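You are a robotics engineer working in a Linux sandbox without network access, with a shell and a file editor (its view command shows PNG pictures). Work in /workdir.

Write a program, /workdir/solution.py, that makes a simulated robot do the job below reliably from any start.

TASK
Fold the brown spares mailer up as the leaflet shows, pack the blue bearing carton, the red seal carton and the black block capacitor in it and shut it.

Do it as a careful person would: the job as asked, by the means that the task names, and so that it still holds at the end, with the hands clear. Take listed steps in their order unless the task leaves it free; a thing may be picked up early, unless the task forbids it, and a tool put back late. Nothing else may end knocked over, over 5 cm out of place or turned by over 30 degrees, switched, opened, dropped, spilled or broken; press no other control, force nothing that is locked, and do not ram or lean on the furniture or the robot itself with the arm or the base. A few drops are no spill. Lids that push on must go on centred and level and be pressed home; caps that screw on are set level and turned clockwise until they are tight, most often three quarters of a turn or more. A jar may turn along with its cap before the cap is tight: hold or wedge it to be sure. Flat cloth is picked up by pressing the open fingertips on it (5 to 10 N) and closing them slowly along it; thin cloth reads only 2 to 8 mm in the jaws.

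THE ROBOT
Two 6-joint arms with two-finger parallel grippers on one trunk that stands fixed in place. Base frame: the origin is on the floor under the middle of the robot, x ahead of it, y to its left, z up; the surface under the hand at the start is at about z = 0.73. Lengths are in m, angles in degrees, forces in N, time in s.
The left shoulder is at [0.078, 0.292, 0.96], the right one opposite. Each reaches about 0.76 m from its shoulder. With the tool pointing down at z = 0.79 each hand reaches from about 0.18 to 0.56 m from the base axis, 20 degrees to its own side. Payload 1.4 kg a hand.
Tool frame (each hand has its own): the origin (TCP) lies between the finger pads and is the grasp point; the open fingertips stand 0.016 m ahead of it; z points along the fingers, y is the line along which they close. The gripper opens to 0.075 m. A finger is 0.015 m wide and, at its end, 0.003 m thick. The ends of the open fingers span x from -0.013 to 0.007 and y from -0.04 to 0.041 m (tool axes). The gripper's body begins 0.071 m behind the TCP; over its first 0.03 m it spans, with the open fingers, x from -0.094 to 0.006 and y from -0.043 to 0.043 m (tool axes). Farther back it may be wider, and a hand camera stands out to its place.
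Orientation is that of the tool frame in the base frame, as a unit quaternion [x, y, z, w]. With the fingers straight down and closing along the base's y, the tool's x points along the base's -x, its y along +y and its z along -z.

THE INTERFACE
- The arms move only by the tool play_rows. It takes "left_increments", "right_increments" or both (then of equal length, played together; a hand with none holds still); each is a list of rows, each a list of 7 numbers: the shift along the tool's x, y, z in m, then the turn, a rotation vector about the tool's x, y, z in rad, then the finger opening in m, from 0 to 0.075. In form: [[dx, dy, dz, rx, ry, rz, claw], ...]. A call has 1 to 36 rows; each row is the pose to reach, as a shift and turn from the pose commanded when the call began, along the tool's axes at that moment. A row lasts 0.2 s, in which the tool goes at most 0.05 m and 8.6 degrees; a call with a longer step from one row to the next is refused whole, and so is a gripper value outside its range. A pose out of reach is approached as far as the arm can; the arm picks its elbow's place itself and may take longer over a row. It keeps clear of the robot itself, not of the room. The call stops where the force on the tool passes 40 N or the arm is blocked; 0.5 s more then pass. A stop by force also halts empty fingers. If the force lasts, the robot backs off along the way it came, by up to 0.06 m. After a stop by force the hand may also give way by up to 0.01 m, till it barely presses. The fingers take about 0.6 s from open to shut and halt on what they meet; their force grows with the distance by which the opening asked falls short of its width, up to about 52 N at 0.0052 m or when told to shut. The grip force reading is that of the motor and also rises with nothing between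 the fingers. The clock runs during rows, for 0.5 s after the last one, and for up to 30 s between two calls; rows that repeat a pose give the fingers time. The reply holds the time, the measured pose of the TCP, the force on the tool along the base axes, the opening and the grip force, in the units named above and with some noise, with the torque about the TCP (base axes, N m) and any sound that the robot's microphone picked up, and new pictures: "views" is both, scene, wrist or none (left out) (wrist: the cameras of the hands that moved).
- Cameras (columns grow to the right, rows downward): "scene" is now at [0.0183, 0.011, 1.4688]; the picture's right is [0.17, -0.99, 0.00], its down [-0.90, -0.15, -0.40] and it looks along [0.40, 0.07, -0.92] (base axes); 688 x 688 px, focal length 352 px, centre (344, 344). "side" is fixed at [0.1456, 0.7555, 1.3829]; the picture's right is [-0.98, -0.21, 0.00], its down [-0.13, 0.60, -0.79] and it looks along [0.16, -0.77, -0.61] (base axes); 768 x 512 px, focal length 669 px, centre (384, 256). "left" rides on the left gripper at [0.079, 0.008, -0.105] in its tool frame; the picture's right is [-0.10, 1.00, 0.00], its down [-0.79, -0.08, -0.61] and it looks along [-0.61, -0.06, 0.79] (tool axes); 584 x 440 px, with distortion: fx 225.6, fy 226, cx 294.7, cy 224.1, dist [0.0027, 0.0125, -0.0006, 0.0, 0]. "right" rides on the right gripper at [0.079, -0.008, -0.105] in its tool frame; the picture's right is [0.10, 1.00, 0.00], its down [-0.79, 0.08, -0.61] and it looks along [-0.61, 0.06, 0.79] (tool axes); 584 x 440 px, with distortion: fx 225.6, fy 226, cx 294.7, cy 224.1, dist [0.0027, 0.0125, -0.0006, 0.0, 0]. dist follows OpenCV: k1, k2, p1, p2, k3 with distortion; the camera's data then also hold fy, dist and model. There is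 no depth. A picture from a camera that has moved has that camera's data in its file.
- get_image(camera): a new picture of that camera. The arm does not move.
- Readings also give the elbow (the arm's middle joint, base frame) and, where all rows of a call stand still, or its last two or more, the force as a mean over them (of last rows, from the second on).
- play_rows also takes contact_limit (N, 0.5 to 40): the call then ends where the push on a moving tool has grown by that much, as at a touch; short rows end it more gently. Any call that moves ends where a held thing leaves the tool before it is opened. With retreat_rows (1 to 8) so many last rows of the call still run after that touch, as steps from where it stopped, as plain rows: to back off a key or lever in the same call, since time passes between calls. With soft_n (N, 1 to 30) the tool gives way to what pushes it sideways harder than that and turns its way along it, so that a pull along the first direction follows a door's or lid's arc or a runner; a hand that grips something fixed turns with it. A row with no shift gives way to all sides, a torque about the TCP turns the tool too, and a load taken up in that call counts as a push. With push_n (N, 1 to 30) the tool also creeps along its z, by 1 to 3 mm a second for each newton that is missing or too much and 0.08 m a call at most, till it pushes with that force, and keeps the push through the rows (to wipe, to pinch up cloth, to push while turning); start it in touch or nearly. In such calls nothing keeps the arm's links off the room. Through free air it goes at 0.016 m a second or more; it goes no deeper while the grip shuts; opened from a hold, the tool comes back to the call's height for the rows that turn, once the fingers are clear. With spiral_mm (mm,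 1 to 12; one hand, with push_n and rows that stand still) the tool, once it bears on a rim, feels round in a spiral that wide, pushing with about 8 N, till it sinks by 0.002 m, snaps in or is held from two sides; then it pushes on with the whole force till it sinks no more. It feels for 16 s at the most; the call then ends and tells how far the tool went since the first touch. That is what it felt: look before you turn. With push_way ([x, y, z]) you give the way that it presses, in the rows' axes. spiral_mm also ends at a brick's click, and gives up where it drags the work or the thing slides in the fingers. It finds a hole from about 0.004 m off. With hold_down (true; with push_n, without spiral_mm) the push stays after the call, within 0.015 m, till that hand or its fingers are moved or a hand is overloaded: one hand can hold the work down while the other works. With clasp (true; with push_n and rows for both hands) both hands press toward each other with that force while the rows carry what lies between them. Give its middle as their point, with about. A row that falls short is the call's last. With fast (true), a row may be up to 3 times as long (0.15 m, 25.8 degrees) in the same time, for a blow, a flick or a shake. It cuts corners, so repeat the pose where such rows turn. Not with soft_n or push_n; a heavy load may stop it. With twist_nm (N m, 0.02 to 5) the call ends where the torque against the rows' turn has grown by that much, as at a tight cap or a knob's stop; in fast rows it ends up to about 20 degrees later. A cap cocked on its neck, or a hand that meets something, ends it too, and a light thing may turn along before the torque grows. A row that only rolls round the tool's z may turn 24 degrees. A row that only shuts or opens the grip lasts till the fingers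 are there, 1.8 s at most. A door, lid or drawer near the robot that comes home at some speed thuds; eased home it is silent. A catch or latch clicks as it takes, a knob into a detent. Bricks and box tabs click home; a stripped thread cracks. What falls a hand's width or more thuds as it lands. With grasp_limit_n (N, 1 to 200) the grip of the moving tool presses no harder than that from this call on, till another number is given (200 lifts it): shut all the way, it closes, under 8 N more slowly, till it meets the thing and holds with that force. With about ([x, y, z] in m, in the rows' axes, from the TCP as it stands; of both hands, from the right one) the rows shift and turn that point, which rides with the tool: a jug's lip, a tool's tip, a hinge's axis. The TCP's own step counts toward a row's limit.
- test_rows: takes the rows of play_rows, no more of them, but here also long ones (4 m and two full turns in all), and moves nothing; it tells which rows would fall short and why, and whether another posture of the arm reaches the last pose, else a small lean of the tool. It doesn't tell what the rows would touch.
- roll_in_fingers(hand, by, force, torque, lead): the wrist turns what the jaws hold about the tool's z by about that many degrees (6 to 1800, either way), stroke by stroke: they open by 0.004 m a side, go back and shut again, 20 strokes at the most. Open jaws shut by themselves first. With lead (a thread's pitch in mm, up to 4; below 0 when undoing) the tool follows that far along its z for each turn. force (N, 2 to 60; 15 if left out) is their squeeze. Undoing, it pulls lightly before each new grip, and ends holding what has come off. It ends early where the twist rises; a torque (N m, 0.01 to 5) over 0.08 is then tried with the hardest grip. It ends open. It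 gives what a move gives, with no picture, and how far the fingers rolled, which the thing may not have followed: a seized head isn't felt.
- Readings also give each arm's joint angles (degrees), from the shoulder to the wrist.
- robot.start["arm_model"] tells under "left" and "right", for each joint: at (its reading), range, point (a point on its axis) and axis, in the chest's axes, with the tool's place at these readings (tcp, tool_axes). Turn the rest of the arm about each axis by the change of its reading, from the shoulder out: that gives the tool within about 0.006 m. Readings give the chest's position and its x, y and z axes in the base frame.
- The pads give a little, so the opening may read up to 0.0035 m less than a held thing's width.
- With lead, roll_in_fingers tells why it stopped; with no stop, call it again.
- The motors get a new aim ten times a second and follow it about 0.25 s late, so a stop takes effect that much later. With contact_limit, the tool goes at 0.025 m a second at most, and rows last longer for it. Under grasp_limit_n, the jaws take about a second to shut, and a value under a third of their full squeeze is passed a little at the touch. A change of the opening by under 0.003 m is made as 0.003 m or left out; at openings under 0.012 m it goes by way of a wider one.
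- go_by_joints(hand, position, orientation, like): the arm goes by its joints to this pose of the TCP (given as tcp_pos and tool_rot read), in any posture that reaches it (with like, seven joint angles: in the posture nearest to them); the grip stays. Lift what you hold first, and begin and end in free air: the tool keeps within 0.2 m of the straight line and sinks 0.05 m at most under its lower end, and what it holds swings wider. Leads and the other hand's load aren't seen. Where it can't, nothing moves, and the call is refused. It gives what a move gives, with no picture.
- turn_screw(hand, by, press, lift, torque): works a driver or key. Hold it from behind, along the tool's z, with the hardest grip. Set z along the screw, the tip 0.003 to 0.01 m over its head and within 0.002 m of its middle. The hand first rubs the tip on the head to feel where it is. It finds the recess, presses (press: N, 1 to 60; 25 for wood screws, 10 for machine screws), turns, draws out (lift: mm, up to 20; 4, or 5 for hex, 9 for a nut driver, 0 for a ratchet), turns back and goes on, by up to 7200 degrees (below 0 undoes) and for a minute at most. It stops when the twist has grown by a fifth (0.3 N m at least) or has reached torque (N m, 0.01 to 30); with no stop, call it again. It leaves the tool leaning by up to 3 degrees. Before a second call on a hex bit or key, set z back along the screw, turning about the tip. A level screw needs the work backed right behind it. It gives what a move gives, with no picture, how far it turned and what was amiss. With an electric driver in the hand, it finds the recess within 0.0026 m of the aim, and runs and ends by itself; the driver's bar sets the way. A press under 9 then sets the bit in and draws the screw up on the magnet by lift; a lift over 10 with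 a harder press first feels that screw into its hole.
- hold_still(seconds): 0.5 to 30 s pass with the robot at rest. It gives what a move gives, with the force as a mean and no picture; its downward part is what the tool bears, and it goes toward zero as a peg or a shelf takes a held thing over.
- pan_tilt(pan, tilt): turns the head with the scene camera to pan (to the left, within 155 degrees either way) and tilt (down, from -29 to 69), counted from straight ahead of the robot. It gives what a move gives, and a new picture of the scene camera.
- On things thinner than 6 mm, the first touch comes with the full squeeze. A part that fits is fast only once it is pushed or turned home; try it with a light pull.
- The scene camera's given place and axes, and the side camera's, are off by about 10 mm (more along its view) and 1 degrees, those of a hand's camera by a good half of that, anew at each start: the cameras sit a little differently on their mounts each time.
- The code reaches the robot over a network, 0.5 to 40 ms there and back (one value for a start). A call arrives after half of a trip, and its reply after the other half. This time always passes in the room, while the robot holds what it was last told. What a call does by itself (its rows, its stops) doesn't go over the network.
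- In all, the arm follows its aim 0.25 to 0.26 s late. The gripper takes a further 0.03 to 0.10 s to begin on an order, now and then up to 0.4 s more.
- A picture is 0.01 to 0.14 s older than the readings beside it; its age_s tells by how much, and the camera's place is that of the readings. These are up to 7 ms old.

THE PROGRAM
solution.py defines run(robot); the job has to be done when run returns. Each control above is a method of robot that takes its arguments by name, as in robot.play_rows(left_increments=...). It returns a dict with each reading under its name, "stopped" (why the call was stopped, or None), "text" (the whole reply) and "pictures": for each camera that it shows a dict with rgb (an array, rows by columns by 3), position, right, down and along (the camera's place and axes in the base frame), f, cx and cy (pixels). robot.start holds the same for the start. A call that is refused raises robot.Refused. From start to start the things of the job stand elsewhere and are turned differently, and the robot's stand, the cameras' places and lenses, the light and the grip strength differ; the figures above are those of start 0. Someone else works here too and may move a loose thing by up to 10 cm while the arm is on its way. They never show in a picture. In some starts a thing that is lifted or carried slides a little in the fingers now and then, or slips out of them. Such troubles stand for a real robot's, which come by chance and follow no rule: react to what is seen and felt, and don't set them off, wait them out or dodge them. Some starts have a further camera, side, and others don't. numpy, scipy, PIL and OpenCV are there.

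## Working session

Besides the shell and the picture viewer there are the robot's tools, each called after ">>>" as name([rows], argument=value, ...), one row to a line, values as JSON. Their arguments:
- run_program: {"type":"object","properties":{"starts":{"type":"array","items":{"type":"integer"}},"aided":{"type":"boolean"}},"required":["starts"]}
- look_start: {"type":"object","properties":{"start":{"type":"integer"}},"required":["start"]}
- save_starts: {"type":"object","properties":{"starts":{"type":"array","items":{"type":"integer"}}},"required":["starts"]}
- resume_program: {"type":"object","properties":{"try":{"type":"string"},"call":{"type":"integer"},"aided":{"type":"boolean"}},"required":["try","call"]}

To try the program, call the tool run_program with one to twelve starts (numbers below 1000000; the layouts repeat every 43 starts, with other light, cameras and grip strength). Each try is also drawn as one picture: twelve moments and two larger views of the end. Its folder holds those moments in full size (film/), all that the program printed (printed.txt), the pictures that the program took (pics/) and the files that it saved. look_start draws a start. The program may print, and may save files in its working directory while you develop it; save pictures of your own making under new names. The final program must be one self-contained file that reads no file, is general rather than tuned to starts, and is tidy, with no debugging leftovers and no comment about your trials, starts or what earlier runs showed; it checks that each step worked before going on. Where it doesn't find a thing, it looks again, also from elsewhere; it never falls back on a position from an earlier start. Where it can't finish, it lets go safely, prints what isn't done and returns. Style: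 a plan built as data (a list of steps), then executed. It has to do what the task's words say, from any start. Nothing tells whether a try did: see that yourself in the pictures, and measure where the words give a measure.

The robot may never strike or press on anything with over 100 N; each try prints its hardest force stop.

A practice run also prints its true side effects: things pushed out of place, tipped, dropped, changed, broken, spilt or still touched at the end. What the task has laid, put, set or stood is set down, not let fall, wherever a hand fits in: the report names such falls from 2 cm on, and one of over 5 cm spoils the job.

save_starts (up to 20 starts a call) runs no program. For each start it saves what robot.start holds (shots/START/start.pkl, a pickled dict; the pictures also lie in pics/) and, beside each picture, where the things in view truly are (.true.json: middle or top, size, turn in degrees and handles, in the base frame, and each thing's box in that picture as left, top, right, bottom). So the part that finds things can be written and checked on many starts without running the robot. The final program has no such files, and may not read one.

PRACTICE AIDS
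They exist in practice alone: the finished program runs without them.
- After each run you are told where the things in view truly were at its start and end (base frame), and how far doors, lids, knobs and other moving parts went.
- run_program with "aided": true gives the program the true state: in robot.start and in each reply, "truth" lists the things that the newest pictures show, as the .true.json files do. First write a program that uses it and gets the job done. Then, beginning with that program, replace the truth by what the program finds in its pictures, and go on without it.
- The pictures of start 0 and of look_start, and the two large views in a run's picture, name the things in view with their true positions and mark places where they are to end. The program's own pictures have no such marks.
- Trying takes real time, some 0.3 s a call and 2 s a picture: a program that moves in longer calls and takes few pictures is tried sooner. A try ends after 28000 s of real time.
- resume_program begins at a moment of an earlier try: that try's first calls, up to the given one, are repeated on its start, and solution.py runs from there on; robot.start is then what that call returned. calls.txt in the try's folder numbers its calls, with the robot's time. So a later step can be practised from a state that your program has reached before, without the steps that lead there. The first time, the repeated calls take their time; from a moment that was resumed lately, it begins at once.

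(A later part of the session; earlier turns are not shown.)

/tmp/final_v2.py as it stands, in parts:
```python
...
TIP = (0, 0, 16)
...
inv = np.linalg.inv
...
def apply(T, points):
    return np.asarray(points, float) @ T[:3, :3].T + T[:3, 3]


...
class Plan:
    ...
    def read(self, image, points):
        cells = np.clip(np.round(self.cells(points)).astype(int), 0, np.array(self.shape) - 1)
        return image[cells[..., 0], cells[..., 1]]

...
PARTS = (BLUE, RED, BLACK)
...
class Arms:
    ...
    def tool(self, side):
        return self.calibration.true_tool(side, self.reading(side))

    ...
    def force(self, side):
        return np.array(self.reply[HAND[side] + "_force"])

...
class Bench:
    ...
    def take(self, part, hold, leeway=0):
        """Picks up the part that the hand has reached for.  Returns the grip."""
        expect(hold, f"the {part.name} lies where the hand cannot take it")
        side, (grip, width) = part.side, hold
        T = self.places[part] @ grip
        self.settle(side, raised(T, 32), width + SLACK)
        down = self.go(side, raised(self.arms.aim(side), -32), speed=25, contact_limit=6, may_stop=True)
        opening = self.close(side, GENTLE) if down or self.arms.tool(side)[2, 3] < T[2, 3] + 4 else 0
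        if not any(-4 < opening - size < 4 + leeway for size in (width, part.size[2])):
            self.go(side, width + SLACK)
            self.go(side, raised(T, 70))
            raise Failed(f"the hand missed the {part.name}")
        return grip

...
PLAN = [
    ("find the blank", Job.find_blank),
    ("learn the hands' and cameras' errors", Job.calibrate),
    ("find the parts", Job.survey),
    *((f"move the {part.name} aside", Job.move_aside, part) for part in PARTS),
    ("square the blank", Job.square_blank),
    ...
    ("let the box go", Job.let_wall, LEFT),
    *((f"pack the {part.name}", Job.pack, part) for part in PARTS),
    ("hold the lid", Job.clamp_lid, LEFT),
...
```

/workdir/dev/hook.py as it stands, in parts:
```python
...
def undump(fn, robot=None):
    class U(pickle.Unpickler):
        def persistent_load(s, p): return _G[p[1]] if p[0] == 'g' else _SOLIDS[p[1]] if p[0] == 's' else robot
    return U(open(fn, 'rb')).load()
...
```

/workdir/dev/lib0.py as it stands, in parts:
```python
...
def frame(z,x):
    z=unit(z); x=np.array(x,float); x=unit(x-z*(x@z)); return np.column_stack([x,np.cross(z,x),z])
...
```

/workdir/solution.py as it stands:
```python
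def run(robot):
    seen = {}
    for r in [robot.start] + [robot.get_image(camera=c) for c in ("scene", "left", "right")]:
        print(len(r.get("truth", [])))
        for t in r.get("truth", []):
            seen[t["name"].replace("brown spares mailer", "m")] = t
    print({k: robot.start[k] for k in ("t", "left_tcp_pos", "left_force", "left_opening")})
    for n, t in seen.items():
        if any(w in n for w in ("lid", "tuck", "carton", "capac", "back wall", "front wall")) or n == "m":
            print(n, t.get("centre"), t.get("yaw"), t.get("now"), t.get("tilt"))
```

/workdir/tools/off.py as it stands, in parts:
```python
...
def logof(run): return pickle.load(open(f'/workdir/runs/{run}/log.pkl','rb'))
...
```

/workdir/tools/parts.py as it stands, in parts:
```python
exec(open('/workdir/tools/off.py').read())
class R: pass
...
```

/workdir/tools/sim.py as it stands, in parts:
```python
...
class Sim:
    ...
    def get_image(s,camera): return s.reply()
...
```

>>> resume_program(try="132_start289", call=454, aided=true)

```text
start 289: the program ran to its end; ended at 593 s after 3 calls; force stops 0; side effects: pk mailer lid is still touched; picture: runs/135_start289/film.png
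truly, at the start (base frame, m): brown spares mailer middle [0.39, 0.012, 0.731], turned 73.0 degrees; blue bearing carton middle [0.295, 0.384, 0.738], turned 135.0 degrees; brown spares mailer inside top [0.386, 0.014, 0.733], turned 73.0 degrees; red seal carton middle [0.305, 0.294, 0.74], turned -173.0 degrees; black block capacitor middle [0.391, -0.312, 0.739], turned 51.0 degrees; brown spares mailer left back ear middle [0.279, -0.071, 0.731], turned to 0.0 degrees (shut 90.0, open 0.0); brown spares mailer left lid wing middle [0.202, -0.04, 0.731], turned to 0.0 degrees (shut 90.0, open 0.0); brown spares mailer right lid wing middle [0.264, 0.161, 0.731], turned to 0.0 degrees (shut 90.0, open 0.0); brown spares mailer right back ear middle [0.345, 0.144, 0.731], turned to 0.0 degrees (shut 90.0, open 0.0); brown spares mailer back wall middle [0.31, 0.037, 0.731], turned to -0.0 degrees (shut 90.0, open 0.0); brown spares mailer lid middle [0.233, 0.061, 0.731], turned to -0.0 degrees (shut 90.0, open 0.0); brown spares mailer left outer wall middle [0.353, -0.107, 0.731], turned to -0.0 degrees (shut 90.0, open 0.0); brown spares mailer left wall top middle [0.343, -0.14, 0.731], turned to -0.0 degrees (shut 90.0, open 0.0); brown spares mailer left inner wall middle [0.333, -0.173, 0.731], turned to -0.0 degrees (shut 90.0, open 0.0); brown spares mailer right outer wall middle [0.427, 0.132, 0.731], turned to -0.0 degrees (shut 90.0, open 0.0); brown spares mailer tuck flap middle [0.158, 0.084, 0.731], turned to -0.0 degrees (shut 90.0, open 0.0)
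truly, at the end (base frame, m): brown spares mailer middle [0.374, -0.002, 0.731], turned -90.0 degrees; black block capacitor middle [0.375, -0.057, 0.742], turned 0.0 degrees; brown spares mailer tuck flap middle [0.325, -0.001, 0.785], turned to 99.8 degrees (shut 90.0, open 0.0); brown spares mailer lid middle [0.375, -0.002, 0.804], turned to 77.9 degrees (shut 90.0, open 0.0); brown spares mailer front wall middle [0.322, -0.001, 0.763], turned to 89.5 degrees (shut 90.0, open 0.0); brown spares mailer left lid wing middle [0.371, 0.076, 0.782], turned to 101.5 degrees (shut 90.0, open 0.0); brown spares mailer left wall top middle [0.374, 0.089, 0.795], turned to 80.2 degrees (shut 90.0, open 0.0); brown spares mailer left front ear middle [0.345, 0.089, 0.762], turned to 89.5 degrees (shut 90.0, open 0.0); brown spares mailer left inner wall middle [0.374, 0.085, 0.765], turned to 99.1 degrees (shut 90.0, open 0.0); brown spares mailer left outer wall middle [0.374, 0.092, 0.763], turned to 89.6 degrees (shut 90.0, open 0.0); brown spares mailer right lid wing middle [0.37, -0.077, 0.782], turned to 105.2 degrees (shut 90.0, open 0.0); brown spares mailer back wall middle [0.424, -0.002, 0.763], turned to 91.2 degrees (shut 90.0, open 0.0); brown spares mailer right wall top middle [0.373, -0.092, 0.795], turned to 81.0 degrees (shut 90.0, open 0.0); brown spares mailer right inner wall middle [0.373, -0.088, 0.765], turned to 98.3 degrees (shut 90.0, open 0.0); brown spares mailer right outer wall middle [0.373, -0.095, 0.763], turned to 89.6 degrees (shut 90.0, open 0.0); mailer leaflet middle [0.753, 0.077, 0.863], turned -90.0 degrees
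truly, parts that move: brown spares mailer left back ear turns from 90 (shut) to 0 (open) degrees: 0 at the start, 0 to 0 on the way, 0 at the end; brown spares mailer left lid wing turns from 90 (shut) to 0 (open) degrees: 0 at the start, 0 to 101.8 on the way, 101.5 at the end; brown spares mailer right lid wing turns from 90 (shut) to 0 (open) degrees: 0 at the start, 0 to 105.2 on the way, 105.2 at the end; brown spares mailer right back ear turns from 90 (shut) to 0 (open) degrees: 0 at the start, 0 to 0 on the way, 0 at the end; brown spares mailer back wall turns from 90 (shut) to 0 (open) degrees: -0 at the start, -0 to 91.2 on the way, 91.2 at the end; brown spares mailer lid turns from 90 (shut) to 0 (open) degrees: -0 at the start, -0 to 77.9 on the way, 77.9 at the end; brown spares mailer left outer wall turns from 90 (shut) to 0 (open) degrees: -0 at the start, -0 to 89.6 on the way, 89.6 at the end; brown spares mailer left wall top turns from 90 (shut) to 0 (open) degrees: -0 at the start, -0 to 80.2 on the way, 80.2 at the end
16
16
16
16
{'t': 593.2, 'left_tcp_pos': [0.33, 0.0264, 0.8151], 'left_force': [0.5, 0.7, 21.4], 'left_opening': 0.075}
m [0.374, -0.002, 0.731] -90.0 None 0
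blue bearing carton [0.369, 0.041, 0.741] 180.0 None 0
red seal carton [0.371, -0.007, 0.743] -91.0 None 0
black block capacitor [0.375, -0.057, 0.742] 0.0 None 0
m tuck flap [0.325, -0.001, 0.785] None 99.8 None
m lid [0.375, -0.002, 0.804] None 77.9 None
m front wall [0.322, -0.001, 0.763] None 89.5 None
m left lid wing [0.371, 0.076, 0.782] None 101.5 None
m right lid wing [0.37, -0.077, 0.782] None 105.2 None
m back wall [0.424, -0.002, 0.763] None 91.2 None
```

```bash
cd /workdir; cp /tmp/final_v2.py solution.py; sed -n 365,408p runs/132_start289/calls.txt | tr '\n' ';'; echo; cat > /tmp/where.py <<'E'
exec(open('/workdir/tools/off.py').read())
names=[s[0] for s in PLAN]
for d in sorted(glob.glob('/workdir/runs/1[23]*_start*')):
    r=d.split('/')[-1]
    o=r
    for part in PARTS:
        k=names.index(f'pack the {part.name}')
        try:
            j,n0=undump(f'{d}/state_{k:02d}.pkl'); j1,n1=undump(f'{d}/state_{k+1:02d}.pkl'); L=logof(r)
        except Exception as e: continue
        rows=[(n,kw,rep) for n,nm,kw,rep in L if n0<n<=n1 and kw.get('contact_limit')==9]
        if not rows: continue
        n,kw,rep=rows[-1]; j1.arms.reply=rep
        p=apply(inv(j1.frame),apply(j1.arms.tool(part.side),TIP))
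        o+=f" | {part.name[:3]} {'STOP' if rep['stopped'] else '    '} {np.round(p).astype(int).tolist()} F{np.round(j1.frame[:3,:3].T@j1.arms.force(part.side)).astype(int).tolist()}"
    if o!=r: print(o.replace(', ',','))
E
python /tmp/where.py
```

```text
365 469.6 s play_rows;366 472.3 s play_rows;367 473.5 s play_rows;368 474.2 s go_by_joints;369 474.9 s go_by_joints;370 475.8 s play_rows;371 477.6 s play_rows;372 481.7 s play_rows;373 481.7 s get_image;374 485.4 s play_rows;375 485.5 s get_image;376 485.5 s get_image;377 485.6 s get_image;378 490.5 s play_rows;379 490.5 s get_image;380 492.5 s play_rows;381 493.4 s play_rows;382 495.3 s play_rows;383 497.8 s play_rows;384 503.1 s play_rows;385 505.8 s play_rows;386 506.5 s go_by_joints;387 507.2 s go_by_joints;388 508.1 s play_rows;389 509.8 s play_rows;390 514.0 s play_rows;391 514.0 s get_image;392 517.5 s play_rows;393 517.8 s get_image;394 517.8 s get_image;395 517.8 s get_image;396 523.3 s play_rows;397 524.2 s play_rows;398 525.1 s play_rows;399 525.1 s get_image;400 525.1 s get_image;401 525.1 s get_image;402 529.9 s play_rows;403 530.9 s play_rows;404 531.6 s play_rows;405 532.3 s play_rows;406 533.0 s play_rows;407 534.0 s play_rows;408 535.0 s play_rows;
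120_start215 | blu      [-43,0,16] F[0,-1,0] | red      [8,0,15] F[2,0,2] | bla      [42,-1,17] F[1,-1,2]
120_start216 | blu      [-43,1,18] F[-1,0,0] | red      [4,0,13] F[1,1,-1] | bla      [42,0,17] F[2,-2,2]
120_start217 | blu      [-44,-1,18] F[0,0,-1] | red      [4,-1,13] F[0,1,-1] | bla      [42,1,17] F[1,0,0]
120_start218 | blu      [-42,0,17] F[-1,-1,0] | red      [5,0,14] F[1,0,0] | bla      [42,1,17] F[2,0,1]
120_start219 | blu      [-42,-1,18] F[0,-2,4] | red      [4,-1,13] F[0,1,-1] | bla      [41,0,17] F[1,0,2]
120_start220 | blu      [-43,-1,16] F[1,-1,-1] | red      [4,-1,13] F[1,0,0] | bla      [42,0,17] F[3,0,1]
120_start221 | blu      [-43,0,17] F[0,0,0] | red      [5,-1,13] F[1,0,0] | bla      [43,-1,17] F[1,-1,0]
120_start222 | blu      [-42,0,17] F[-1,1,-1] | red      [4,-1,13] F[1,0,0] | bla      [42,0,17] F[1,-1,0]
120_start223 | blu      [-43,-1,16] F[1,0,0] | red      [4,-1,13] F[1,0,-2] | bla      [43,0,17] F[2,0,0]
120_start224 | blu      [-42,-2,16] F[-1,0,-1] | red      [4,-1,12] F[1,1,-1] | bla      [43,0,18] F[2,0,0]
120_start225 | blu      [-42,-1,16] F[0,-1,0] | red      [4,-2,13] F[1,0,0] | bla      [43,1,18] F[1,-1,1]
120_start226 | blu      [-42,-1,16] F[-1,-1,0] | red      [6,1,13] F[0,0,1] | bla      [43,0,17] F[0,-1,2]
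121_start219 | blu      [-42,-1,19] F[-1,-2,5] | red      [5,-1,14] F[1,0,-1] | bla      [42,0,17] F[0,0,0]
122_start227 | blu      [-42,-1,16] F[0,1,-1] | red      [5,0,13] F[1,1,0] | bla      [41,1,17] F[1,0,1]
122_start228 | blu      [-43,-1,17] F[0,-1,0] | red      [5,-1,13] F[2,1,0] | bla      [42,0,18] F[2,-1,-1]
122_start229 | blu      [-43,0,17] F[0,-1,0] | red      [4,0,13] F[0,0,0] | bla      [43,0,17] F[1,-1,1]
122_start230 | blu      [-42,-2,17] F[-1,0,0] | red      [5,-1,13] F[0,-1,2] | bla      [42,0,17] F[2,-1,0]
122_start231 | blu      [-42,-1,17] F[1,0,-1] | red      [4,0,15] F[1,2,-1] | bla      [42,-1,17] F[1,0,1]
122_start232 | blu      [-43,0,16] F[-2,-1,1] | red      [5,-1,13] F[0,0,0] | bla      [42,0,18] F[2,0,0]
122_start233 | blu      [-43,-1,16] F[0,0,-1] | red      [5,-1,12] F[0,1,-1] | bla      [43,-1,16] F[1,0,1]
122_start234 | blu      [-43,0,17] F[0,0,0] | red      [4,0,13] F[1,0,0] | bla      [42,0,17] F[0,0,0]
122_start235 | blu      [-42,-1,17] F[1,0,0] | red      [4,-1,13] F[0,1,0] | bla      [42,0,17] F[0,0,-1]
122_start236 | blu      [-42,-1,17] F[-1,0,-1] | red      [4,-1,13] F[2,1,-1] | bla      [41,0,17] F[1,-1,1]
122_start237 | blu      [-43,-1,16] F[0,0,-1] | red      [5,0,14] F[1,2,-2] | bla      [42,0,17] F[1,0,-1]
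122_start238 | blu      [-42,-1,17] F[0,0,0] | red      [4,-1,13] F[1,0,1] | bla      [43,-1,16] F[1,0,1]
123_start239 | blu      [-42,0,17] F[-1,-1,-1] | red      [5,-1,13] F[1,0,0] | bla      [42,0,17] F[0,-1,0]
123_start240 | blu      [-42,0,17] F[0,1,-1] | red      [5,-1,13] F[0,0,2] | bla      [42,0,17] F[0,-1,1]
123_start241 | blu      [-42,0,18] F[0,0,-1] | red      [4,0,12] F[1,0,2] | bla      [43,0,17] F[1,0,1]
123_start242 | blu      [-42,-1,17] F[-1,0,0] | red      [5,-1,13] F[1,2,-2] | bla      [43,0,18] F[1,1,0]
123_start243 | blu      [-44,-1,17] F[1,0,-1] | red      [4,-1,13] F[2,1,-2] | bla      [43,0,17] F[2,1,0]
123_start244 | blu      [-42,0,16] F[-2,-1,-1] | red      [4,-1,13] F[1,2,-2] | bla      [42,0,17] F[1,-1,1]
123_start245 | blu      [-43,0,17] F[-1,-1,-1] | red      [4,-1,13] F[1,0,-1] | bla      [42,0,17] F[0,-1,0]
123_start246 | blu      [-43,0,17] F[0,1,0] | red      [4,0,13] F[3,1,-1] | bla      [47,1,21] F[1,0,4]
123_start247 | blu      [-43,0,17] F[0,0,0] | red      [5,-1,13] F[1,1,0] | bla      [42,0,17] F[2,0,0]
123_start248 | blu      [-43,-1,18] F[1,-1,0] | red      [5,-1,13] F[2,1,-1] | bla      [43,-1,17] F[2,0,0]
123_start249 | blu      [-42,0,17] F[0,0,-1] | red      [4,-1,13] F[-1,1,0] | bla      [42,0,17] F[1,-1,1]
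123_start250 | blu      [-43,-1,17] F[-1,-1,-1] | red      [3,-1,13] F[1,0,-1] | bla      [42,0,17] F[0,0,1]
125_start262 | blu      [-42,-1,17] F[0,-1,0] | red      [4,-1,13] F[0,0,-1] | bla      [43,0,18] F[1,0,0]
125_start263 | blu      [-42,0,17] F[0,0,0] | red      [7,0,13] F[3,1,0] | bla      [45,0,18] F[1,0,1]
125_start264 | blu      [-43,-2,16] F[-1,-1,0] | red      [4,-2,12] F[1,0,-1] | bla      [42,0,17] F[1,0,0]
125_start265 | blu      [-43,0,16] F[1,0,0] | red      [7,1,14] F[-1,-1,2] | bla      [41,-1,17] F[1,0,0]
125_start266 | blu      [-43,-1,17] F[-1,-2,0] | red      [4,0,13] F[1,0,0] | bla      [43,0,17] F[2,0,0]
125_start267 | blu      [-43,0,17] F[1,0,0] | red      [4,-1,13] F[1,0,0] | bla      [43,0,17] F[1,-1,0]
125_start268 | blu      [-43,0,17] F[0,0,-1] | red      [4,-2,13] F[1,0,-1]
125_start269 | blu      [-43,-1,18] F[0,0,-1] | red      [4,1,13] F[1,1,0] | bla      [42,0,17] F[0,-1,0]
125_start270 | blu      [-43,-1,17] F[1,0,0] | red      [5,0,13] F[2,1,0] | bla      [41,0,17] F[1,-1,0]
125_start271 | blu      [-42,-1,16] F[-1,1,0] | red      [4,-1,13] F[1,0,0] | bla      [41,0,16] F[1,-1,0]
125_start272 | blu      [-42,-1,16] F[-1,-1,0] | red      [5,-1,12] F[1,0,0] | bla      [43,0,16] F[2,0,0]
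125_start273 | blu      [-43,-2,18] F[-2,-2,4] | red      [3,-1,13] F[1,1,-1] | bla      [43,-1,17] F[1,-1,0]
126_start268 | bla      [42,0,17] F[1,-1,0]
127_start263 | blu      [-43,-2,17] F[0,0,-1]
128_start263 | blu      [-42,-1,17] F[-1,0,-1]
131_start274 | blu      [-42,-1,17] F[0,0,0] | red      [6,0,14] F[0,0,0] | bla      [36,10,17] F[2,-1,1]
131_start275 | blu      [-43,0,17] F[-1,0,0] | red      [4,-1,13] F[1,1,-1] | bla      [43,0,17] F[0,0,0]
131_start276 | blu      [-42,-1,16] F[0,0,0] | red      [5,-1,13] F[1,0,-1] | bla      [42,0,18] F[1,-2,0]
131_start277 | blu      [-43,-1,17] F[0,0,0] | red      [5,0,14] F[1,1,0] | bla      [42,0,17] F[2,0,1]
131_start278 | blu      [-43,-1,17] F[0,0,-1] | red      [5,-1,14] F[1,0,1] | bla      [43,-1,17] F[1,-1,0]
131_start279 | blu      [-43,-1,17] F[1,-1,0] | red      [5,-1,13] F[1,1,-1] | bla      [43,0,18] F[1,1,0]
131_start280 | blu      [-42,-1,17] F[0,0,-1] | red      [6,0,13] F[2,-1,1] | bla      [43,-1,17] F[1,0,0]
131_start281 | blu      [-42,-1,17] F[0,0,-1] | red      [4,-1,14] F[0,1,-1] | bla      [42,0,18] F[1,0,0]
131_start282 | blu      [-44,-1,17] F[0,0,1] | red      [5,-1,14] F[1,0,-1] | bla      [42,-1,17] F[2,0,0]
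131_start283 | blu      [-43,0,17] F[0,0,0] | red      [6,0,13] F[1,0,0] | bla      [42,-1,18] F[1,0,0]
131_start284 | blu      [-42,0,17] F[0,-1,-1] | red      [6,-1,13] F[0,0,0] | bla      [45,0,17] F[2,-1,3]
131_start285 | blu      [-43,-1,15] F[0,-1,1] | red      [4,0,12] F[1,0,-1] | bla      [42,0,17] F[0,0,1]
```

```bash
cd /workdir; cat src/d_find.py | sed -n 95,197p; cat dev/drops.py dev/force.py; ls dev tools
```

```text
    if fit.share < 0.4 or fit.support < 30:
        return None
    return on_bench(*fit.frame[:2, 3], yaw_of(fit.frame))


def silhouette(view, near, angles, radius=8, turns=(-3, 0, 3)):
    """The score and pose of the best match of the mailer's silhouette near a pose."""
    def shapes(yaw):
        return [shadow(PANELS[name].solid, on_bench(*near[:2, 3], yaw) @ P, view) - near[:2, 3]
                for name, P in unfold(angles).items()]

    plan = whole_bench(5)
    colours, shown = view.plan(plan.grid)
    like, within = view.cardness(colours), np.hypot(plan.x - near[0, 3], plan.y - near[1, 3]) <= radius
    return plan.best(like, 1 - like, shown, shapes, yaw_of(near) + np.array(turns), 20, within)


def follow(view, frame, angles):
    """Where the mailer is by its silhouette, if that is clearly not where it was."""
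    _, roughly = silhouette(view, frame, angles, 150, range(-48, 49, 8))
    score, seen = silhouette(view, roughly, angles, 25, range(-8, 9, 2))
    return seen if score > max(silhouette(view, frame, angles)[0] + 0.06, 0.6) else frame


def sight_blank(view, frame, search=0):
    """The camera pose from which a flat blank at `frame` would look as it does in the view."""
    camera, outline = view.pose, Outline(view, frame, {})
    if search and len(outline.owner):
        moves = np.mgrid[-search:search + 1:4, -search:search + 1:4].reshape(2, -1).T
        inside, outside = (view.cardness(view.colours(outline.pixels + way * outline.normals + moves[:, None])) for way in (-6, 6))
        right, down = np.degrees(moves[(inside - outside).mean(1).argmax()] / view.focal) * 0.8
        camera = camera @ nudge((0, 0, 0, down, -right, 0))
    fit = EdgeFit([view], lambda v: (view.pose @ inv(camera @ nudge(v)) @ frame, {}), (12, 12, 12, 3, 3, 3),
                  (20, 16, 12, 8, 5, 4, 3) if search else (8, 5, 4, 3, 3))
    return camera @ nudge(fit.v), fit


class Part:
    """One of the things to pack: its size (it is held across the first), where it goes into the box and where it
    comes to lie there, clear of the lid's wings."""

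    def __init__(self, name, side, size, slots, lean, likeness):
        self.name, self.side, self.size, self.slots, self.lean, self.likeness = name, side, size, slots, lean, likeness
        self.solid = Solid(block((-size[0] / 2, size[0] / 2), (-size[1] / 2, size[1] / 2), (0, size[2])))
        self.period = 90 if size[0] == size[1] else 180

    def footprint(self, frame):
        return apply(frame, self.solid.corners[[0, 2, 6, 4]])

    def match(self, view, plan, around, yaws, allowed, gleam=0.3):
        """`gleam` tells how much a pale colour counts, as a top has that mirrors the light."""
        colours, shown = view.plan(plan.grid)
        hues, bench, card = np.moveaxis(hue(colours) - view.bench, -1, 0), view.benchness(colours), view.cardness(colours)
        like = np.maximum(self.likeness(*hues), gleam * greyness(*hues, 0.3) * (1 - np.maximum(bench, card)))
        ground = np.maximum(bench, 0.7 * np.maximum(card, 1 - like)) - 0.7 * like
        return plan.best(like, ground, shown,
                         lambda yaw: [shadow(self.solid, around @ pose(rz(yaw)), view, self.size[2]) - around[:2, 3]],
                         yaws, 9, allowed)

    def find_near(self, view, frame, radius, step, gleam=0.3):
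        """The score and pose of the part within a radius of where it is thought to be."""
        x, y = frame[:2, 3]
        half = radius + 60
        plan = Plan((x - half, x + half), (y - half, y + half), step, self.size[2])
        near = np.hypot(plan.x - x, plan.y - y) <= radius
        return self.match(view, plan, on_bench(x, y, 0), np.arange(0, self.period, 2.5 * step), near, gleam)

    def sight(self, view, frame):
        """The pose of the part in a view from near by, or None.  If it was moved, it must be known by its colour."""
        (stayed, here), (moved, there) = self.find_near(view, frame, 24, 3, 0.8), self.find_near(view, frame, 130, 4)
        score, seen = self.find_near(view, there if moved > max(stayed + 0.1, 0.4) else here, 6, 1, 0.8)
        return seen if score > 0.2 else None

    def find(self, view):
        """The score and pose of the part anywhere within its hand's reach."""
        plan = whole_bench(4, self.size[2] / 2)
        within = norm((plan.grid - shoulder(self.side))[..., :2], axis=-1) < 730
        _, frame = self.match(view, plan, on_bench(*view.pose[:2, 3], 0), range(0, self.period, 30), within)
        return self.find_near(view, frame, 14, 2)

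    def search(self, views):
        """The score and pose of the part, where the views have their say on each other's best guesses."""
        guesses = [self.find(view)[1] for view in views]
        checks = [[self.find_near(view, guess, 14, 2) for view in views] for guess in guesses]
        return max(max(checks, key=lambda check: sum(max(score, 0) ** 2 for score, _ in check)), key=lambda pair: pair[0])


def greyness(red, blue, within=0.09):
    return rise(-np.hypot(red - 0.15, blue + 0.17), -within - 0.08, -within)


def blueness(red, blue):
    return rise(-blue, 0.25, 0.38)


def redness(red, blue):
    return rise(red, 0.25, 0.4) * rise(0.1 * red - blue, 0, 0.1)


BLUE = Part("blue bearing carton", LEFT, (44, 44, 17), (-42, -42), 7, blueness)
RED = Part("red seal carton", LEFT, (38, 38, 20), (9, 5), 0, redness)
BLACK = Part("black block capacitor", RIGHT, (32, 48, 19), (53, 41), -10, greyness)
PARTS = (BLUE, RED, BLACK)
_carry = Job.carry
_dropped = set()
def _dropcarry(job, part, *way, **o):
    if sys._getframe(1).f_code.co_name == 'put_in' and not o and part not in _dropped and DROPS.get(part.name[:3]) is not None:
        _dropped.add(part); side = part.side
        T = job.at(side, (DROPS[part.name[:3]], -17, 88), ry(part.lean) @ rx(PACK_TILT) @ leaning(side))
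        job.go(side, *way[:-2], T, laden=True, may_stop=True)
        job.go(side, 70, grasp_limit_n=HARD, may_stop=True)
        raise Failed('test drop')
    return _carry(job, part, *way, **o)
Job.carry = _dropcarry
def _once(name):
    i = [s[0] for s in PLAN].index(name); f = PLAN[i][1]
    def g(job, *a):
        f(job, *a)
        if not job.attempt: raise Failed('forced')
    PLAN[i] = (name, g, *PLAN[i][2:])
dev:
drops.py
e1.py
e10.py
e11.py
e12.py
e13.py
e14.py
e15.py
e16.py
e17.py
e18.py
e19.py
e2.py
e20.py
e21.py
e22.py
e23.py
e24.py
e25.py
e26.py
e27.py
e28.py
e29.py
e3.py
e30.py
e31.py
e32.py
e33.py
e34.py
e4.py
e5.py
e6.py
e7.py
e8.py
e9.py
force.py
hook.py
kin.py
lib0.py
st.py
x.py
y.py

tools:
ed.py
fingers.py
formed.py
geo.py
off.py
parts.py
pry.py
replay.py
search.py
sheet.py
sim.py
survey_eval.py
tr.py
vz.py
```

```bash
cd /workdir; cat > solution.py <<'E'
def run(robot):
    seen = {}
    for r in [robot.start] + [robot.get_image(camera=c) for c in ("scene", "left", "right")]:
        for t in r.get("truth", []):
            seen[t["name"].replace("brown spares mailer", "m")] = t
    print({k: v for k, v in robot.start.items() if k.startswith("right") or k in ("t", "stopped")})
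    for n, t in seen.items():
        if any(w in n for w in ("carton", "capac")) or n == "m":
            print(n, t.get("centre"), t.get("yaw"), t.get("now"), t.get("tilt"))
E
```

```text
(no output)
```

>>> resume_program(try="132_start289", call=385, aided=true)

```text
start 289: the program ran to its end; ended at 506 s after 3 calls; force stops 0; side effects: pk capacitor is still touched; picture: runs/136_start289/film.png
truly, at the start (base frame, m): brown spares mailer middle [0.39, 0.012, 0.731], turned 73.0 degrees; blue bearing carton middle [0.295, 0.384, 0.738], turned 135.0 degrees; brown spares mailer inside top [0.386, 0.014, 0.733], turned 73.0 degrees; red seal carton middle [0.305, 0.294, 0.74], turned -173.0 degrees; black block capacitor middle [0.391, -0.312, 0.739], turned 51.0 degrees; brown spares mailer left back ear middle [0.279, -0.071, 0.731], turned to 0.0 degrees (shut 90.0, open 0.0); brown spares mailer left lid wing middle [0.202, -0.04, 0.731], turned to 0.0 degrees (shut 90.0, open 0.0); brown spares mailer right lid wing middle [0.264, 0.161, 0.731], turned to 0.0 degrees (shut 90.0, open 0.0); brown spares mailer right back ear middle [0.345, 0.144, 0.731], turned to 0.0 degrees (shut 90.0, open 0.0); brown spares mailer back wall middle [0.31, 0.037, 0.731], turned to -0.0 degrees (shut 90.0, open 0.0); brown spares mailer lid middle [0.233, 0.061, 0.731], turned to -0.0 degrees (shut 90.0, open 0.0); brown spares mailer left outer wall middle [0.353, -0.107, 0.731], turned to -0.0 degrees (shut 90.0, open 0.0); brown spares mailer left wall top middle [0.343, -0.14, 0.731], turned to -0.0 degrees (shut 90.0, open 0.0); brown spares mailer left inner wall middle [0.333, -0.173, 0.731], turned to -0.0 degrees (shut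 90.0, open 0.0); brown spares mailer right outer wall middle [0.427, 0.132, 0.731], turned to -0.0 degrees (shut 90.0, open 0.0); brown spares mailer tuck flap middle [0.158, 0.084, 0.731], turned to -0.0 degrees (shut 90.0, open 0.0)
truly, at the end (base frame, m): brown spares mailer middle [0.377, 0.002, 0.731], turned -90.0 degrees; blue bearing carton middle [0.373, 0.044, 0.741], turned -179.0 degrees; brown spares mailer inside top [0.381, 0.002, 0.733], turned -90.0 degrees; red seal carton middle [0.375, -0.003, 0.743], turned -90.0 degrees; black block capacitor middle [0.38, -0.053, 0.745], turned 0.0 degrees; brown spares mailer right inner wall middle [0.377, -0.084, 0.765], turned to 98.4 degrees (shut 90.0, open 0.0); brown spares mailer right front ear middle [0.348, -0.088, 0.762], turned to 89.4 degrees (shut 90.0, open 0.0); brown spares mailer right outer wall middle [0.377, -0.091, 0.763], turned to 89.6 degrees (shut 90.0, open 0.0); brown spares mailer right wall top middle [0.377, -0.088, 0.795], turned to 80.9 degrees (shut 90.0, open 0.0); brown spares mailer right back ear middle [0.406, -0.088, 0.762], turned to 89.4 degrees (shut 90.0, open 0.0); brown spares mailer front wall middle [0.325, 0.002, 0.763], turned to 89.2 degrees (shut 90.0, open 0.0); brown spares mailer back wall middle [0.428, 0.002, 0.763], turned to 89.2 degrees (shut 90.0, open 0.0); brown spares mailer lid middle [0.431, 0.002, 0.844], turned to -1.2 degrees (shut 90.0, open 0.0); brown spares mailer right lid wing middle [0.431, -0.103, 0.844], turned to 0.5 degrees (shut 90.0, open 0.0); brown spares mailer left inner wall middle [0.376, 0.089, 0.765], turned to 99.1 degrees (shut 90.0, open 0.0); brown spares mailer left front ear middle [0.347, 0.092, 0.762], turned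 to 89.4 degrees (shut 90.0, open 0.0)
truly, parts that move: brown spares mailer left back ear turns from 90 (shut) to 0 (open) degrees: 0 at the start, -0.4 to 170.2 on the way, 89.4 at the end; brown spares mailer left lid wing turns from 90 (shut) to 0 (open) degrees: 0 at the start, -1.1 to 0.4 on the way, -1.1 at the end; brown spares mailer right lid wing turns from 90 (shut) to 0 (open) degrees: 0 at the start, 0 to 0.5 on the way, 0.5 at the end; brown spares mailer right back ear turns from 90 (shut) to 0 (open) degrees: 0 at the start, 0 to 171.1 on the way, 89.4 at the end; brown spares mailer back wall turns from 90 (shut) to 0 (open) degrees: -0 at the start, -0 to 139 on the way, 89.2 at the end; brown spares mailer lid turns from 90 (shut) to 0 (open) degrees: -0 at the start, -1.3 to 3 on the way, -1.2 at the end; brown spares mailer left outer wall turns from 90 (shut) to 0 (open) degrees: -0 at the start, -5 to 90.4 on the way, 89.6 at the end; brown spares mailer left wall top turns from 90 (shut) to 0 (open) degrees: -0 at the start, -0.1 to 98.2 on the way, 80.2 at the end
{'stopped': "stopped in row 11 (right hand): the force on the tool changed by as much as was asked; the commanded pose now lies on the row's line, as far along as the tool got", 't': 505.8, 'right_tcp_pos': [0.3722, -0.0492, 0.7697], 'right_tool_rot': [-0.048, 0.953, -0.125, 0.27], 'right_force': [0.3, -0.1, -0.6], 'right_torque': [0.01, 0.01, -0.01], 'right_opening': 0.0316, 'right_finger_force': 9.8, 'right_joint angles': [48.2, 38.8, 0.0, 105.9, 22.0, 122.3, 38.6], 'right_elbow': [0.1829, -0.1619, 1.166], "right joints allow a turn about the tool's z of": [80.0, -160.0]}
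m [0.377, 0.002, 0.731] -90.0 None 0
blue bearing carton [0.373, 0.044, 0.741] -179.0 None 0
red seal carton [0.375, -0.003, 0.743] -90.0 None 0
black block capacitor [0.38, -0.053, 0.745] 0.0 None 8
```

```bash
cd /workdir; cp /tmp/final_v2.py solution.py; cat src/c_vision.py | sed -n 1,199p; sed -n 1,94p src/d_find.py
```

```text
# ---------------------------------------------------------------- pictures

class View:
    """A picture, its camera's pose and the bodies that may stand in its way."""

    def __init__(self, picture):
        self.rgb = cv2.GaussianBlur(np.asarray(picture["rgb"], np.float32), (0, 0), 0.6)
        self.given = pose(np.column_stack([picture[k] for k in ("right", "down", "along")]),
                          np.multiply(picture["position"], 1000))
        self.given[:3, :3] = Rotation.from_matrix(self.given[:3, :3]).as_matrix()
        self.pose = self.given
        self.focal = np.array([picture["f"], picture.get("fy", picture["f"])])
        self.centre = np.array([picture["cx"], picture["cy"]]) - 0.5
        self.dist = np.array(picture.get("dist", np.zeros(5)), float)
        self.blockers = []
        self.bench = self.card = np.zeros(2)

    def project(self, points, camera=None):
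        p = apply(inv(self.pose if camera is None else camera), points)
        xy = np.clip(p[:, :2] / np.maximum(p[:, 2:], 1e-3), -3, 3)
        k1, k2, p1, p2, k3 = self.dist
        x, y = xy.T
        r2 = x * x + y * y
        xy = xy * (1 + r2 * (k1 + r2 * (k2 + r2 * k3)))[:, None]
        xy += np.column_stack([2 * p1 * x * y + p2 * (r2 + 2 * x * x), p1 * (r2 + 2 * y * y) + 2 * p2 * x * y])
        return xy * self.focal + self.centre

    def rays(self, pixels):
        xy = cv2.undistortPoints(((np.asarray(pixels, float) - self.centre) / self.focal).reshape(-1, 1, 2),
                                 np.eye(3), self.dist).reshape(-1, 2)
        return unit(np.column_stack([xy, np.ones(len(xy))])) @ self.pose[:3, :3].T

    def holds(self, pixels, border=3):
        return ((pixels > border) & (pixels < np.array(self.rgb.shape[1::-1]) - 1 - border)).all(-1)

    def colours(self, pixels):
        pixels = np.asarray(pixels, np.float32)
        rows = pixels.reshape(len(pixels), -1, 2)
        return cv2.remap(self.rgb, rows, None, cv2.INTER_LINEAR, borderMode=cv2.BORDER_REPLICATE).reshape(*pixels.shape[:-1], 3)

    def hidden(self, points, margin=6.0):
        """Which points the robot hides, or nearly."""
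        eye = self.pose[:3, 3]
        far = norm(points - eye, axis=1)
        rays, near = (points - eye) / far[:, None], np.full(len(points), np.inf)
        for solid, T in self.blockers:
            near = np.minimum(near, solid.hit(T, eye, rays, margin))
        return near < far

    def plan(self, grid):
        """The colours at a grid of points, and which of the points are in sight."""
        pixels = self.project(grid.reshape(-1, 3)).reshape(*grid.shape[:2], 2)
        coarse = grid[1::3, 1::3]
        covered = self.hidden(coarse.reshape(-1, 3)).reshape(coarse.shape[:2])
        covered = cv2.resize(covered.astype(np.float32), grid.shape[1::-1]) > 0.1
        ahead = (grid - self.pose[:3, 3]) @ self.pose[:3, 2] > 20
        return self.colours(pixels), self.holds(pixels) & ahead & ~covered

    def cardness(self, colours):
        """How much like the mailer's card colours are, from 0 to 1."""
        red, blue = np.moveaxis(hue(colours) - self.card, -1, 0)
        return np.exp(-(np.where(red < 0, red / 0.16, red / 0.3) ** 2 + np.where(blue < 0, blue / 0.26, blue / 0.4) ** 2) ** 2)

    def benchness(self, colours):
        """How much like the bench top colours are, from 0 to 1."""
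        red, blue = np.moveaxis(hue(colours) - self.bench, -1, 0)
        return rise(-red, -0.17, -0.05) * rise(blue, -0.16, -0.06)


def rise(values, low, high):
    return np.clip((values - low) / (high - low), 0, 1)


def hue(colours):
    """The logarithms of red over green and of green over blue."""
    logs = np.log(colours + 4)
    return logs[..., :2] - logs[..., 1:]


def first_panel(frame, angles, eye, rays):
    """The distance to the mailer along each ray, and the number of the panel that is met."""
    far = np.array([PANELS[name].solid.hit(frame @ T, eye, rays) for name, T in unfold(angles).items()])
    return far.min(0), far.argmin(0)


class Outline:
    """The points on the rims of the mailer's panels that a view should show as edges."""

    def __init__(self, view, frame, angles):
        eye, poses = view.pose[:3, 3], unfold(angles)
        owner = np.concatenate([np.full(len(p.rim), i) for i, p in enumerate(PANELS.values())])
        rim = np.concatenate([p.rim for p in PANELS.values()])
        T = np.array([frame @ P for P in poses.values()])[owner]
        local, along, out = (np.einsum("nij,nj->ni", T[:, :3, :3], rim[:, k]) for k in range(3))
        facing = np.einsum("ni,ni->n", unit(eye - local - T[:, :3, 3]), T[:, :3, 2])
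        flat = rim[:, 0] + np.sign(facing)[:, None] * UP * CARD / 2
        points = np.einsum("nij,nj->ni", T[:, :3, :3], flat) + T[:, :3, 3]
        pixels = view.project(points)
        normals = unit(view.project(points + along) - pixels) @ np.array([[0, 1], [-1, 0]])
        normals *= np.sign(np.einsum("ni,ni->n", normals, view.project(points + out) - pixels))[:, None]
        keep = np.flatnonzero(view.holds(pixels) & (np.abs(facing) > 0.15) & ((points - eye) @ view.pose[:3, 2] > 30))
        keep = keep[~view.hidden(points[keep])]
        crease = np.zeros(0, bool)
        if len(keep):
            far = norm(points[keep] - eye, axis=1)
            step = np.maximum(2, 5 * view.focal[0] / far)[:, None] * normals[keep]
            inside, own = first_panel(frame, angles, eye, view.rays(pixels[keep] - step))
            beyond, other = first_panel(frame, angles, eye, view.rays(pixels[keep] + step))
            faces = np.array([(frame @ P)[:3, 2] for P in poses.values()])
            level = np.abs(np.einsum("ni,ni->n", faces[own], faces[other])) > 0.94
            crease = np.isfinite(beyond)
            shown = (own == owner[keep]) & np.isfinite(inside) & ~(crease & (level | (beyond < far - 25)))
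            keep, crease = keep[shown], crease[shown]
        self.owner, self.flat, self.pixels, self.normals = owner[keep], flat[keep], pixels[keep], normals[keep]
        self.on_card = crease

    def points(self, poses):
        T = poses[self.owner]
        return np.einsum("nij,nj->ni", T[:, :3, :3], self.flat) + T[:, :3, 3]

    def responses(self, view, reach):
        """Offsets along the normals, and how much like the expected edge the picture is at each."""
        offsets = np.arange(-reach - 2, reach + 2.25, 0.5)
        line = self.pixels[:, None] + offsets[None, :, None] * self.normals[:, None]
        sideways = (self.normals @ np.array([[0, 1], [-1, 0]]))[:, None]
        colours = sum(view.colours(line + k * sideways) for k in (-1, 0, 1)) / 3
        card, red = view.cardness(colours), colours[..., 0]
        inner, outer = card[:, :-8], card[:, 8:]
        step = (red[:, 2:-6] - red[:, 6:-2]) / (np.maximum(red[:, :-8], red[:, 8:]).max(1, keepdims=True) + 10)
        rim = np.maximum(step, -0.5 * step) * inner * (1 - 0.8 * outer)
        return offsets[4:-4], np.where(self.on_card[:, None], np.abs(step) * inner * outer, rim), np.abs(step)

    def search(self, view, reach):
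        """Where the picture has each edge, and how sure that is."""
        offsets, score, slope = self.responses(view, reach)
        peak = (slope[:, 1:-1] >= slope[:, :-2]) & (slope[:, 1:-1] >= slope[:, 2:])
        score = score[:, 1:-1] * peak
        best = (score * np.exp(-0.5 * (offsets[1:-1] / reach) ** 2)).argmax(1)
        rows = np.arange(len(best))
        a, b, c = (slope[rows, best + k] for k in range(3))
        found = offsets[best + 1] + 0.25 * np.clip((c - a) / (2 * b - a - c + 1e-6), -1, 1)
        return self.pixels + found[:, None] * self.normals, np.clip(score[rows, best] / 0.15, 0, 1)


def gauss_newton(misses, v, weigh):
    """One robust least-squares step; weigh(miss, round) gives the weight of each miss."""
    miss = misses(v)
    slopes = np.column_stack([(misses(v + 0.05 * e) - miss) / 0.05 for e in np.eye(len(v))])
    step = np.zeros(len(v))
    for part in np.linspace(0, 1, 6):
        weights = weigh(miss + slopes @ step, part)
        normal = slopes.T * weights @ slopes
        step = -np.linalg.solve(normal, slopes.T @ (weights * miss))
    return v + step, weights, inv(normal)


class EdgeFit:
    """Fits the mailer to the edges in some views.  place(v) gives the mailer's frame and crease
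    angles for the unknowns v, which lie within about `spread` of zero."""

    def __init__(self, views, place, spread, reaches):
        self.v, count = np.zeros(len(spread)), len(spread)
        for reach in reaches:
            self.outlines = [Outline(view, *place(self.v)) for view in views]
            seen = [(view, outline, *outline.search(view, reach))
                    for view, outline in zip(views, self.outlines) if len(outline.owner)]
            sure = np.concatenate([[]] + [s[3] for s in seen])

            def misses(v):
                frame, angles = place(v)
                poses = np.array([frame @ P for P in unfold(angles).values()])
                return np.concatenate([v / spread] + [((view.project(outline.points(poses)) - found) * outline.normals).sum(1)
                                                      for view, outline, found, _ in seen])

            def weigh(miss, part):
                return np.r_[np.ones(count), sure / (1 + (miss[count:] * 4 ** part / reach) ** 2) ** 2]

            self.v, weights, self.covariance = gauss_newton(misses, self.v, weigh)
        self.weights, self.owner = weights[count:], np.concatenate([o.owner for o in self.outlines])
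        self.support = self.weights.sum()
        self.share = self.support / max(len(self.weights), 1)
        self.frame, self.angles = place(self.v)


def cover(view, frame, angles):
    """How well the mailer's silhouette covers what looks like card, and nothing else."""
    pixels = np.mgrid[3:view.rgb.shape[1]:5, 3:view.rgb.shape[0]:5].reshape(2, -1).T
    eye, rays = view.pose[:3, 3], view.rays(pixels)
    far = first_panel(frame, angles, eye, rays)[0]
    inside = np.isfinite(far)
    return (view.cardness(view.colours(pixels)) - 0.5)[inside] @ ~view.hidden(eye + rays[inside] * far[inside, None])


def locate(views, frame, angles, creases):
    """Fits the mailer's frame and crease angles to the views; creases tells how far each may be off."""
    def place(v):
        return frame @ nudge((v[0], v[1], 0, 0, 0, v[2])), {**angles, **{name: angles[name] + d for name, d in zip(creases, v[3:])}}

    return EdgeFit(views, place, (8, 8, 3, *creases.values()), (12, 9, 6, 4, 4))
# ---------------------------------------------------------------- finding things on the bench

class Plan:
    """A level grid over the bench: rows go along x, columns along y."""

    def __init__(self, xs, ys, step, height=0.0):
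        self.step, self.origin = step, np.array([xs[0], ys[0]])
        self.x, self.y = np.meshgrid(np.arange(*xs, step), np.arange(*ys, step), indexing="ij")
        self.grid, self.shape = np.stack([self.x, self.y, np.full(self.x.shape, BENCH + height)], -1), self.x.shape

    def cells(self, points):
        return (np.asarray(points)[..., :2] - self.origin) / self.step

    def mask(self, polygons, grown=0):
        mask = np.zeros(self.shape, np.uint8)
        for polygon in polygons:
            cv2.fillConvexPoly(mask, np.round(self.cells(polygon)[:, ::-1] * 16).astype(np.int32), 1, shift=4)
        return self.distance(mask) <= grown

    def distance(self, mask):
        return np.minimum(cv2.distanceTransform((mask == 0).astype(np.uint8), cv2.DIST_L2, 5), 1e4) * self.step

    def read(self, image, points):
        cells = np.clip(np.round(self.cells(points)).astype(int), 0, np.array(self.shape) - 1)
        return image[cells[..., 0], cells[..., 1]]

    def match(self, thing, ground, shown, polygons, ring):
        """How much the inside of a shape looks like the thing and a ring round it like the ground."""
        half = (np.abs(np.vstack(polygons)[:, :2]).max() + ring) // self.step + 1
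        stamp = Plan(*[(-half * self.step, (half + 0.5) * self.step)] * 2, self.step)
        inside = stamp.mask(polygons)

        def mean(like, kernel):
            kernel = (kernel / kernel.sum()).astype(np.float32)
            total, weight = (cv2.filter2D(image.astype(np.float32), -1, kernel, borderType=cv2.BORDER_CONSTANT)
                             for image in (like * shown, shown))
            return total / np.maximum(weight, 0.75)

        return mean(thing, inside) + mean(ground, stamp.mask(polygons, ring) & ~inside) - 1

    def best(self, thing, ground, shown, shape_at, yaws, ring, allowed=True):
        """The score and pose of the best match of a shape that may be turned by any of the yaws."""
        found = []
        for yaw in yaws:
            scores = np.where(allowed, self.match(thing, ground, shown, shape_at(yaw), ring), -1)
            found.append((scores.max(), on_bench(self.x.flat[scores.argmax()], self.y.flat[scores.argmax()], yaw)))
        return max(found, key=lambda pair: pair[0])


def whole_bench(step, height=0.0):
    return Plan((40, 860), (-620, 640), step, height)


def footprint(frame):
    return [apply(frame, np.pad(panel.outline, ((0, 0), (0, 1)))) for panel in PANELS.values()]


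def shadow(solid, T, view, height=0):
    """The outline that a body has for a camera, in a plane at a height over the bench."""
    eye, corners = view.pose[:3, 3], apply(T, solid.corners)
    flat = (eye + (corners - eye) * ((BENCH + height - eye[2]) / (corners[:, 2:] - eye[2])))[:, :2]
    return flat[ConvexHull(flat).vertices]


def greenest(hues):
    """The middle of the greenest cluster of hues, which is the bench's."""
    return np.median(hues[np.abs(hues[:, 0] - np.percentile(hues[:, 0], 18)) < 0.09], axis=0)


def guess_hues(view):
    """The hues of bench and card, roughly, before it is known where the blank lies."""
    colours, shown = view.plan(Plan((330, 600), (-320, 450), 6).grid)
    bench = greenest(hue(colours[shown] if shown.sum() > 50 else colours.reshape(-1, 3)))
    return bench, bench + (0.35, 0.16)


def measure_hues(views, frame):
    """The hues of bench and card in views of a flat blank whose place is known."""
    plan = Plan(*[(c - 300, c + 300) for c in frame[:2, 3]], 6)
    outside = plan.distance(plan.mask(footprint(frame)))
    inside = plan.distance(outside > 0) > 10
    looks = [view.plan(plan.grid) for view in views]
    around, card = (np.vstack([hue(colours[shown & where]) for colours, shown in looks])
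                    for where in ((outside > 15) & (outside < 70), inside))
    return greenest(around), np.median(card, axis=0)


def find_blank(view):
    """Where the flat blank lies, or None."""
    plan = whole_bench(5, CARD)
    colours, shown = view.plan(plan.grid)
    like = view.cardness(colours)
    _, frame = plan.best(like, 1 - like, shown, lambda yaw: footprint(pose(rz(yaw))), range(-180, 180, 5), 25)
    _, fit = sight_blank(view, frame)
```

```bash
cd /workdir; cat > /tmp/tr.py <<'E'
exec(open('/workdir/tools/off.py').read())
for d in sorted(glob.glob('/workdir/runs/1[0123]*_start*')):
    f=sorted(glob.glob(d+'/look_*.pkl'))
    if not f: continue
    try: l=undump(f[-1])
    except Exception as e: print(d[14:],'ERR'); continue
    print(d[14:],len(f),bool(l['truth']),end='; ')
E
python /tmp/tr.py; df -h /workdir | tail -1; nproc
```

```text
100_start102 3 True; 101_start102 3 True; 102_start97 3 True; 103_start99 3 True; 104_start99 3 True; 105_start99 12 True; 106_start95 3 True; 107_start95 2 True; 108_start99 2 True; 109_start108 26 True; 109_start109 32 True; 109_start110 32 True; 109_start111 33 True; 109_start112 33 True; 109_start113 31 True; 109_start114 31 True; 109_start116 42 True; 109_start117 35 True; 109_start118 32 True; 109_start119 37 True; 109_start99 26 True; 110_start110 1 True; 111_start99 1 True; 112_start110 6 True; 113_start99 6 True; 114_start99 11 True; 115_start116 3 True; 116_start108 30 True; 116_start112 55 True; 116_start116 38 True; 116_start119 33 True; 116_start120 32 True; 116_start122 39 True; 116_start123 34 True; 116_start124 48 True; 116_start126 52 True; 116_start127 32 True; 117_start108 12 True; 118_start108 11 True; 119_start108 34 True; 120_start215 14 True; 120_start216 10 True; 120_start217 11 True; 120_start218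 11 True; 120_start219 17 True; 120_start220 11 True; 120_start221 13 True; 120_start222 11 True; 120_start223 9 True; 120_start224 12 True; 120_start225 8 True; 120_start226 10 True; 121_start219 6 True; 122_start227 15 False; 122_start228 15 False; 122_start229 22 False; 122_start230 19 False; 122_start231 18 False; 122_start232 19 False; 122_start233 20 False; 122_start234 20 False; 122_start235 21 False; 122_start236 18 False; 122_start237 21 False; 122_start238 17 False; 123_start239 20 False; 123_start240 19 False; 123_start241 16 False; 123_start242 18 False; 123_start243 14 False; 123_start244 15 False; 123_start245 17 False; 123_start246 17 False; 123_start247 16 False; 123_start248 19 False; 123_start249 18 False; 123_start250 21 False; 125_start262 18 False; 125_start263 15 False; 125_start264 19 False; 125_start265 17 False; 125_start266 24 False; 125_start267 19 False; 125_start268 25 False; 125_start269 18 False; 125_start270 14 False; 125_start271 15 False; 125_start272 19 False; 125_start273 22 False; 126_start268 6 False; 127_start263 15 False; 128_start263 25 False; 129_start264 2 False; 130_start271 9 False; 131_start274 18 False; 131_start275 10 False; 131_start276 12 False; 131_start277 10 False; 131_start278 11 False; 131_start279 11 False; 131_start280 10 False; 131_start281 11 False; 131_start282 14 False; 131_start283 10 False; 131_start284 11 False; 131_start285 11 False; /dev/vda        252G   17G   66G  20% /
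2
```

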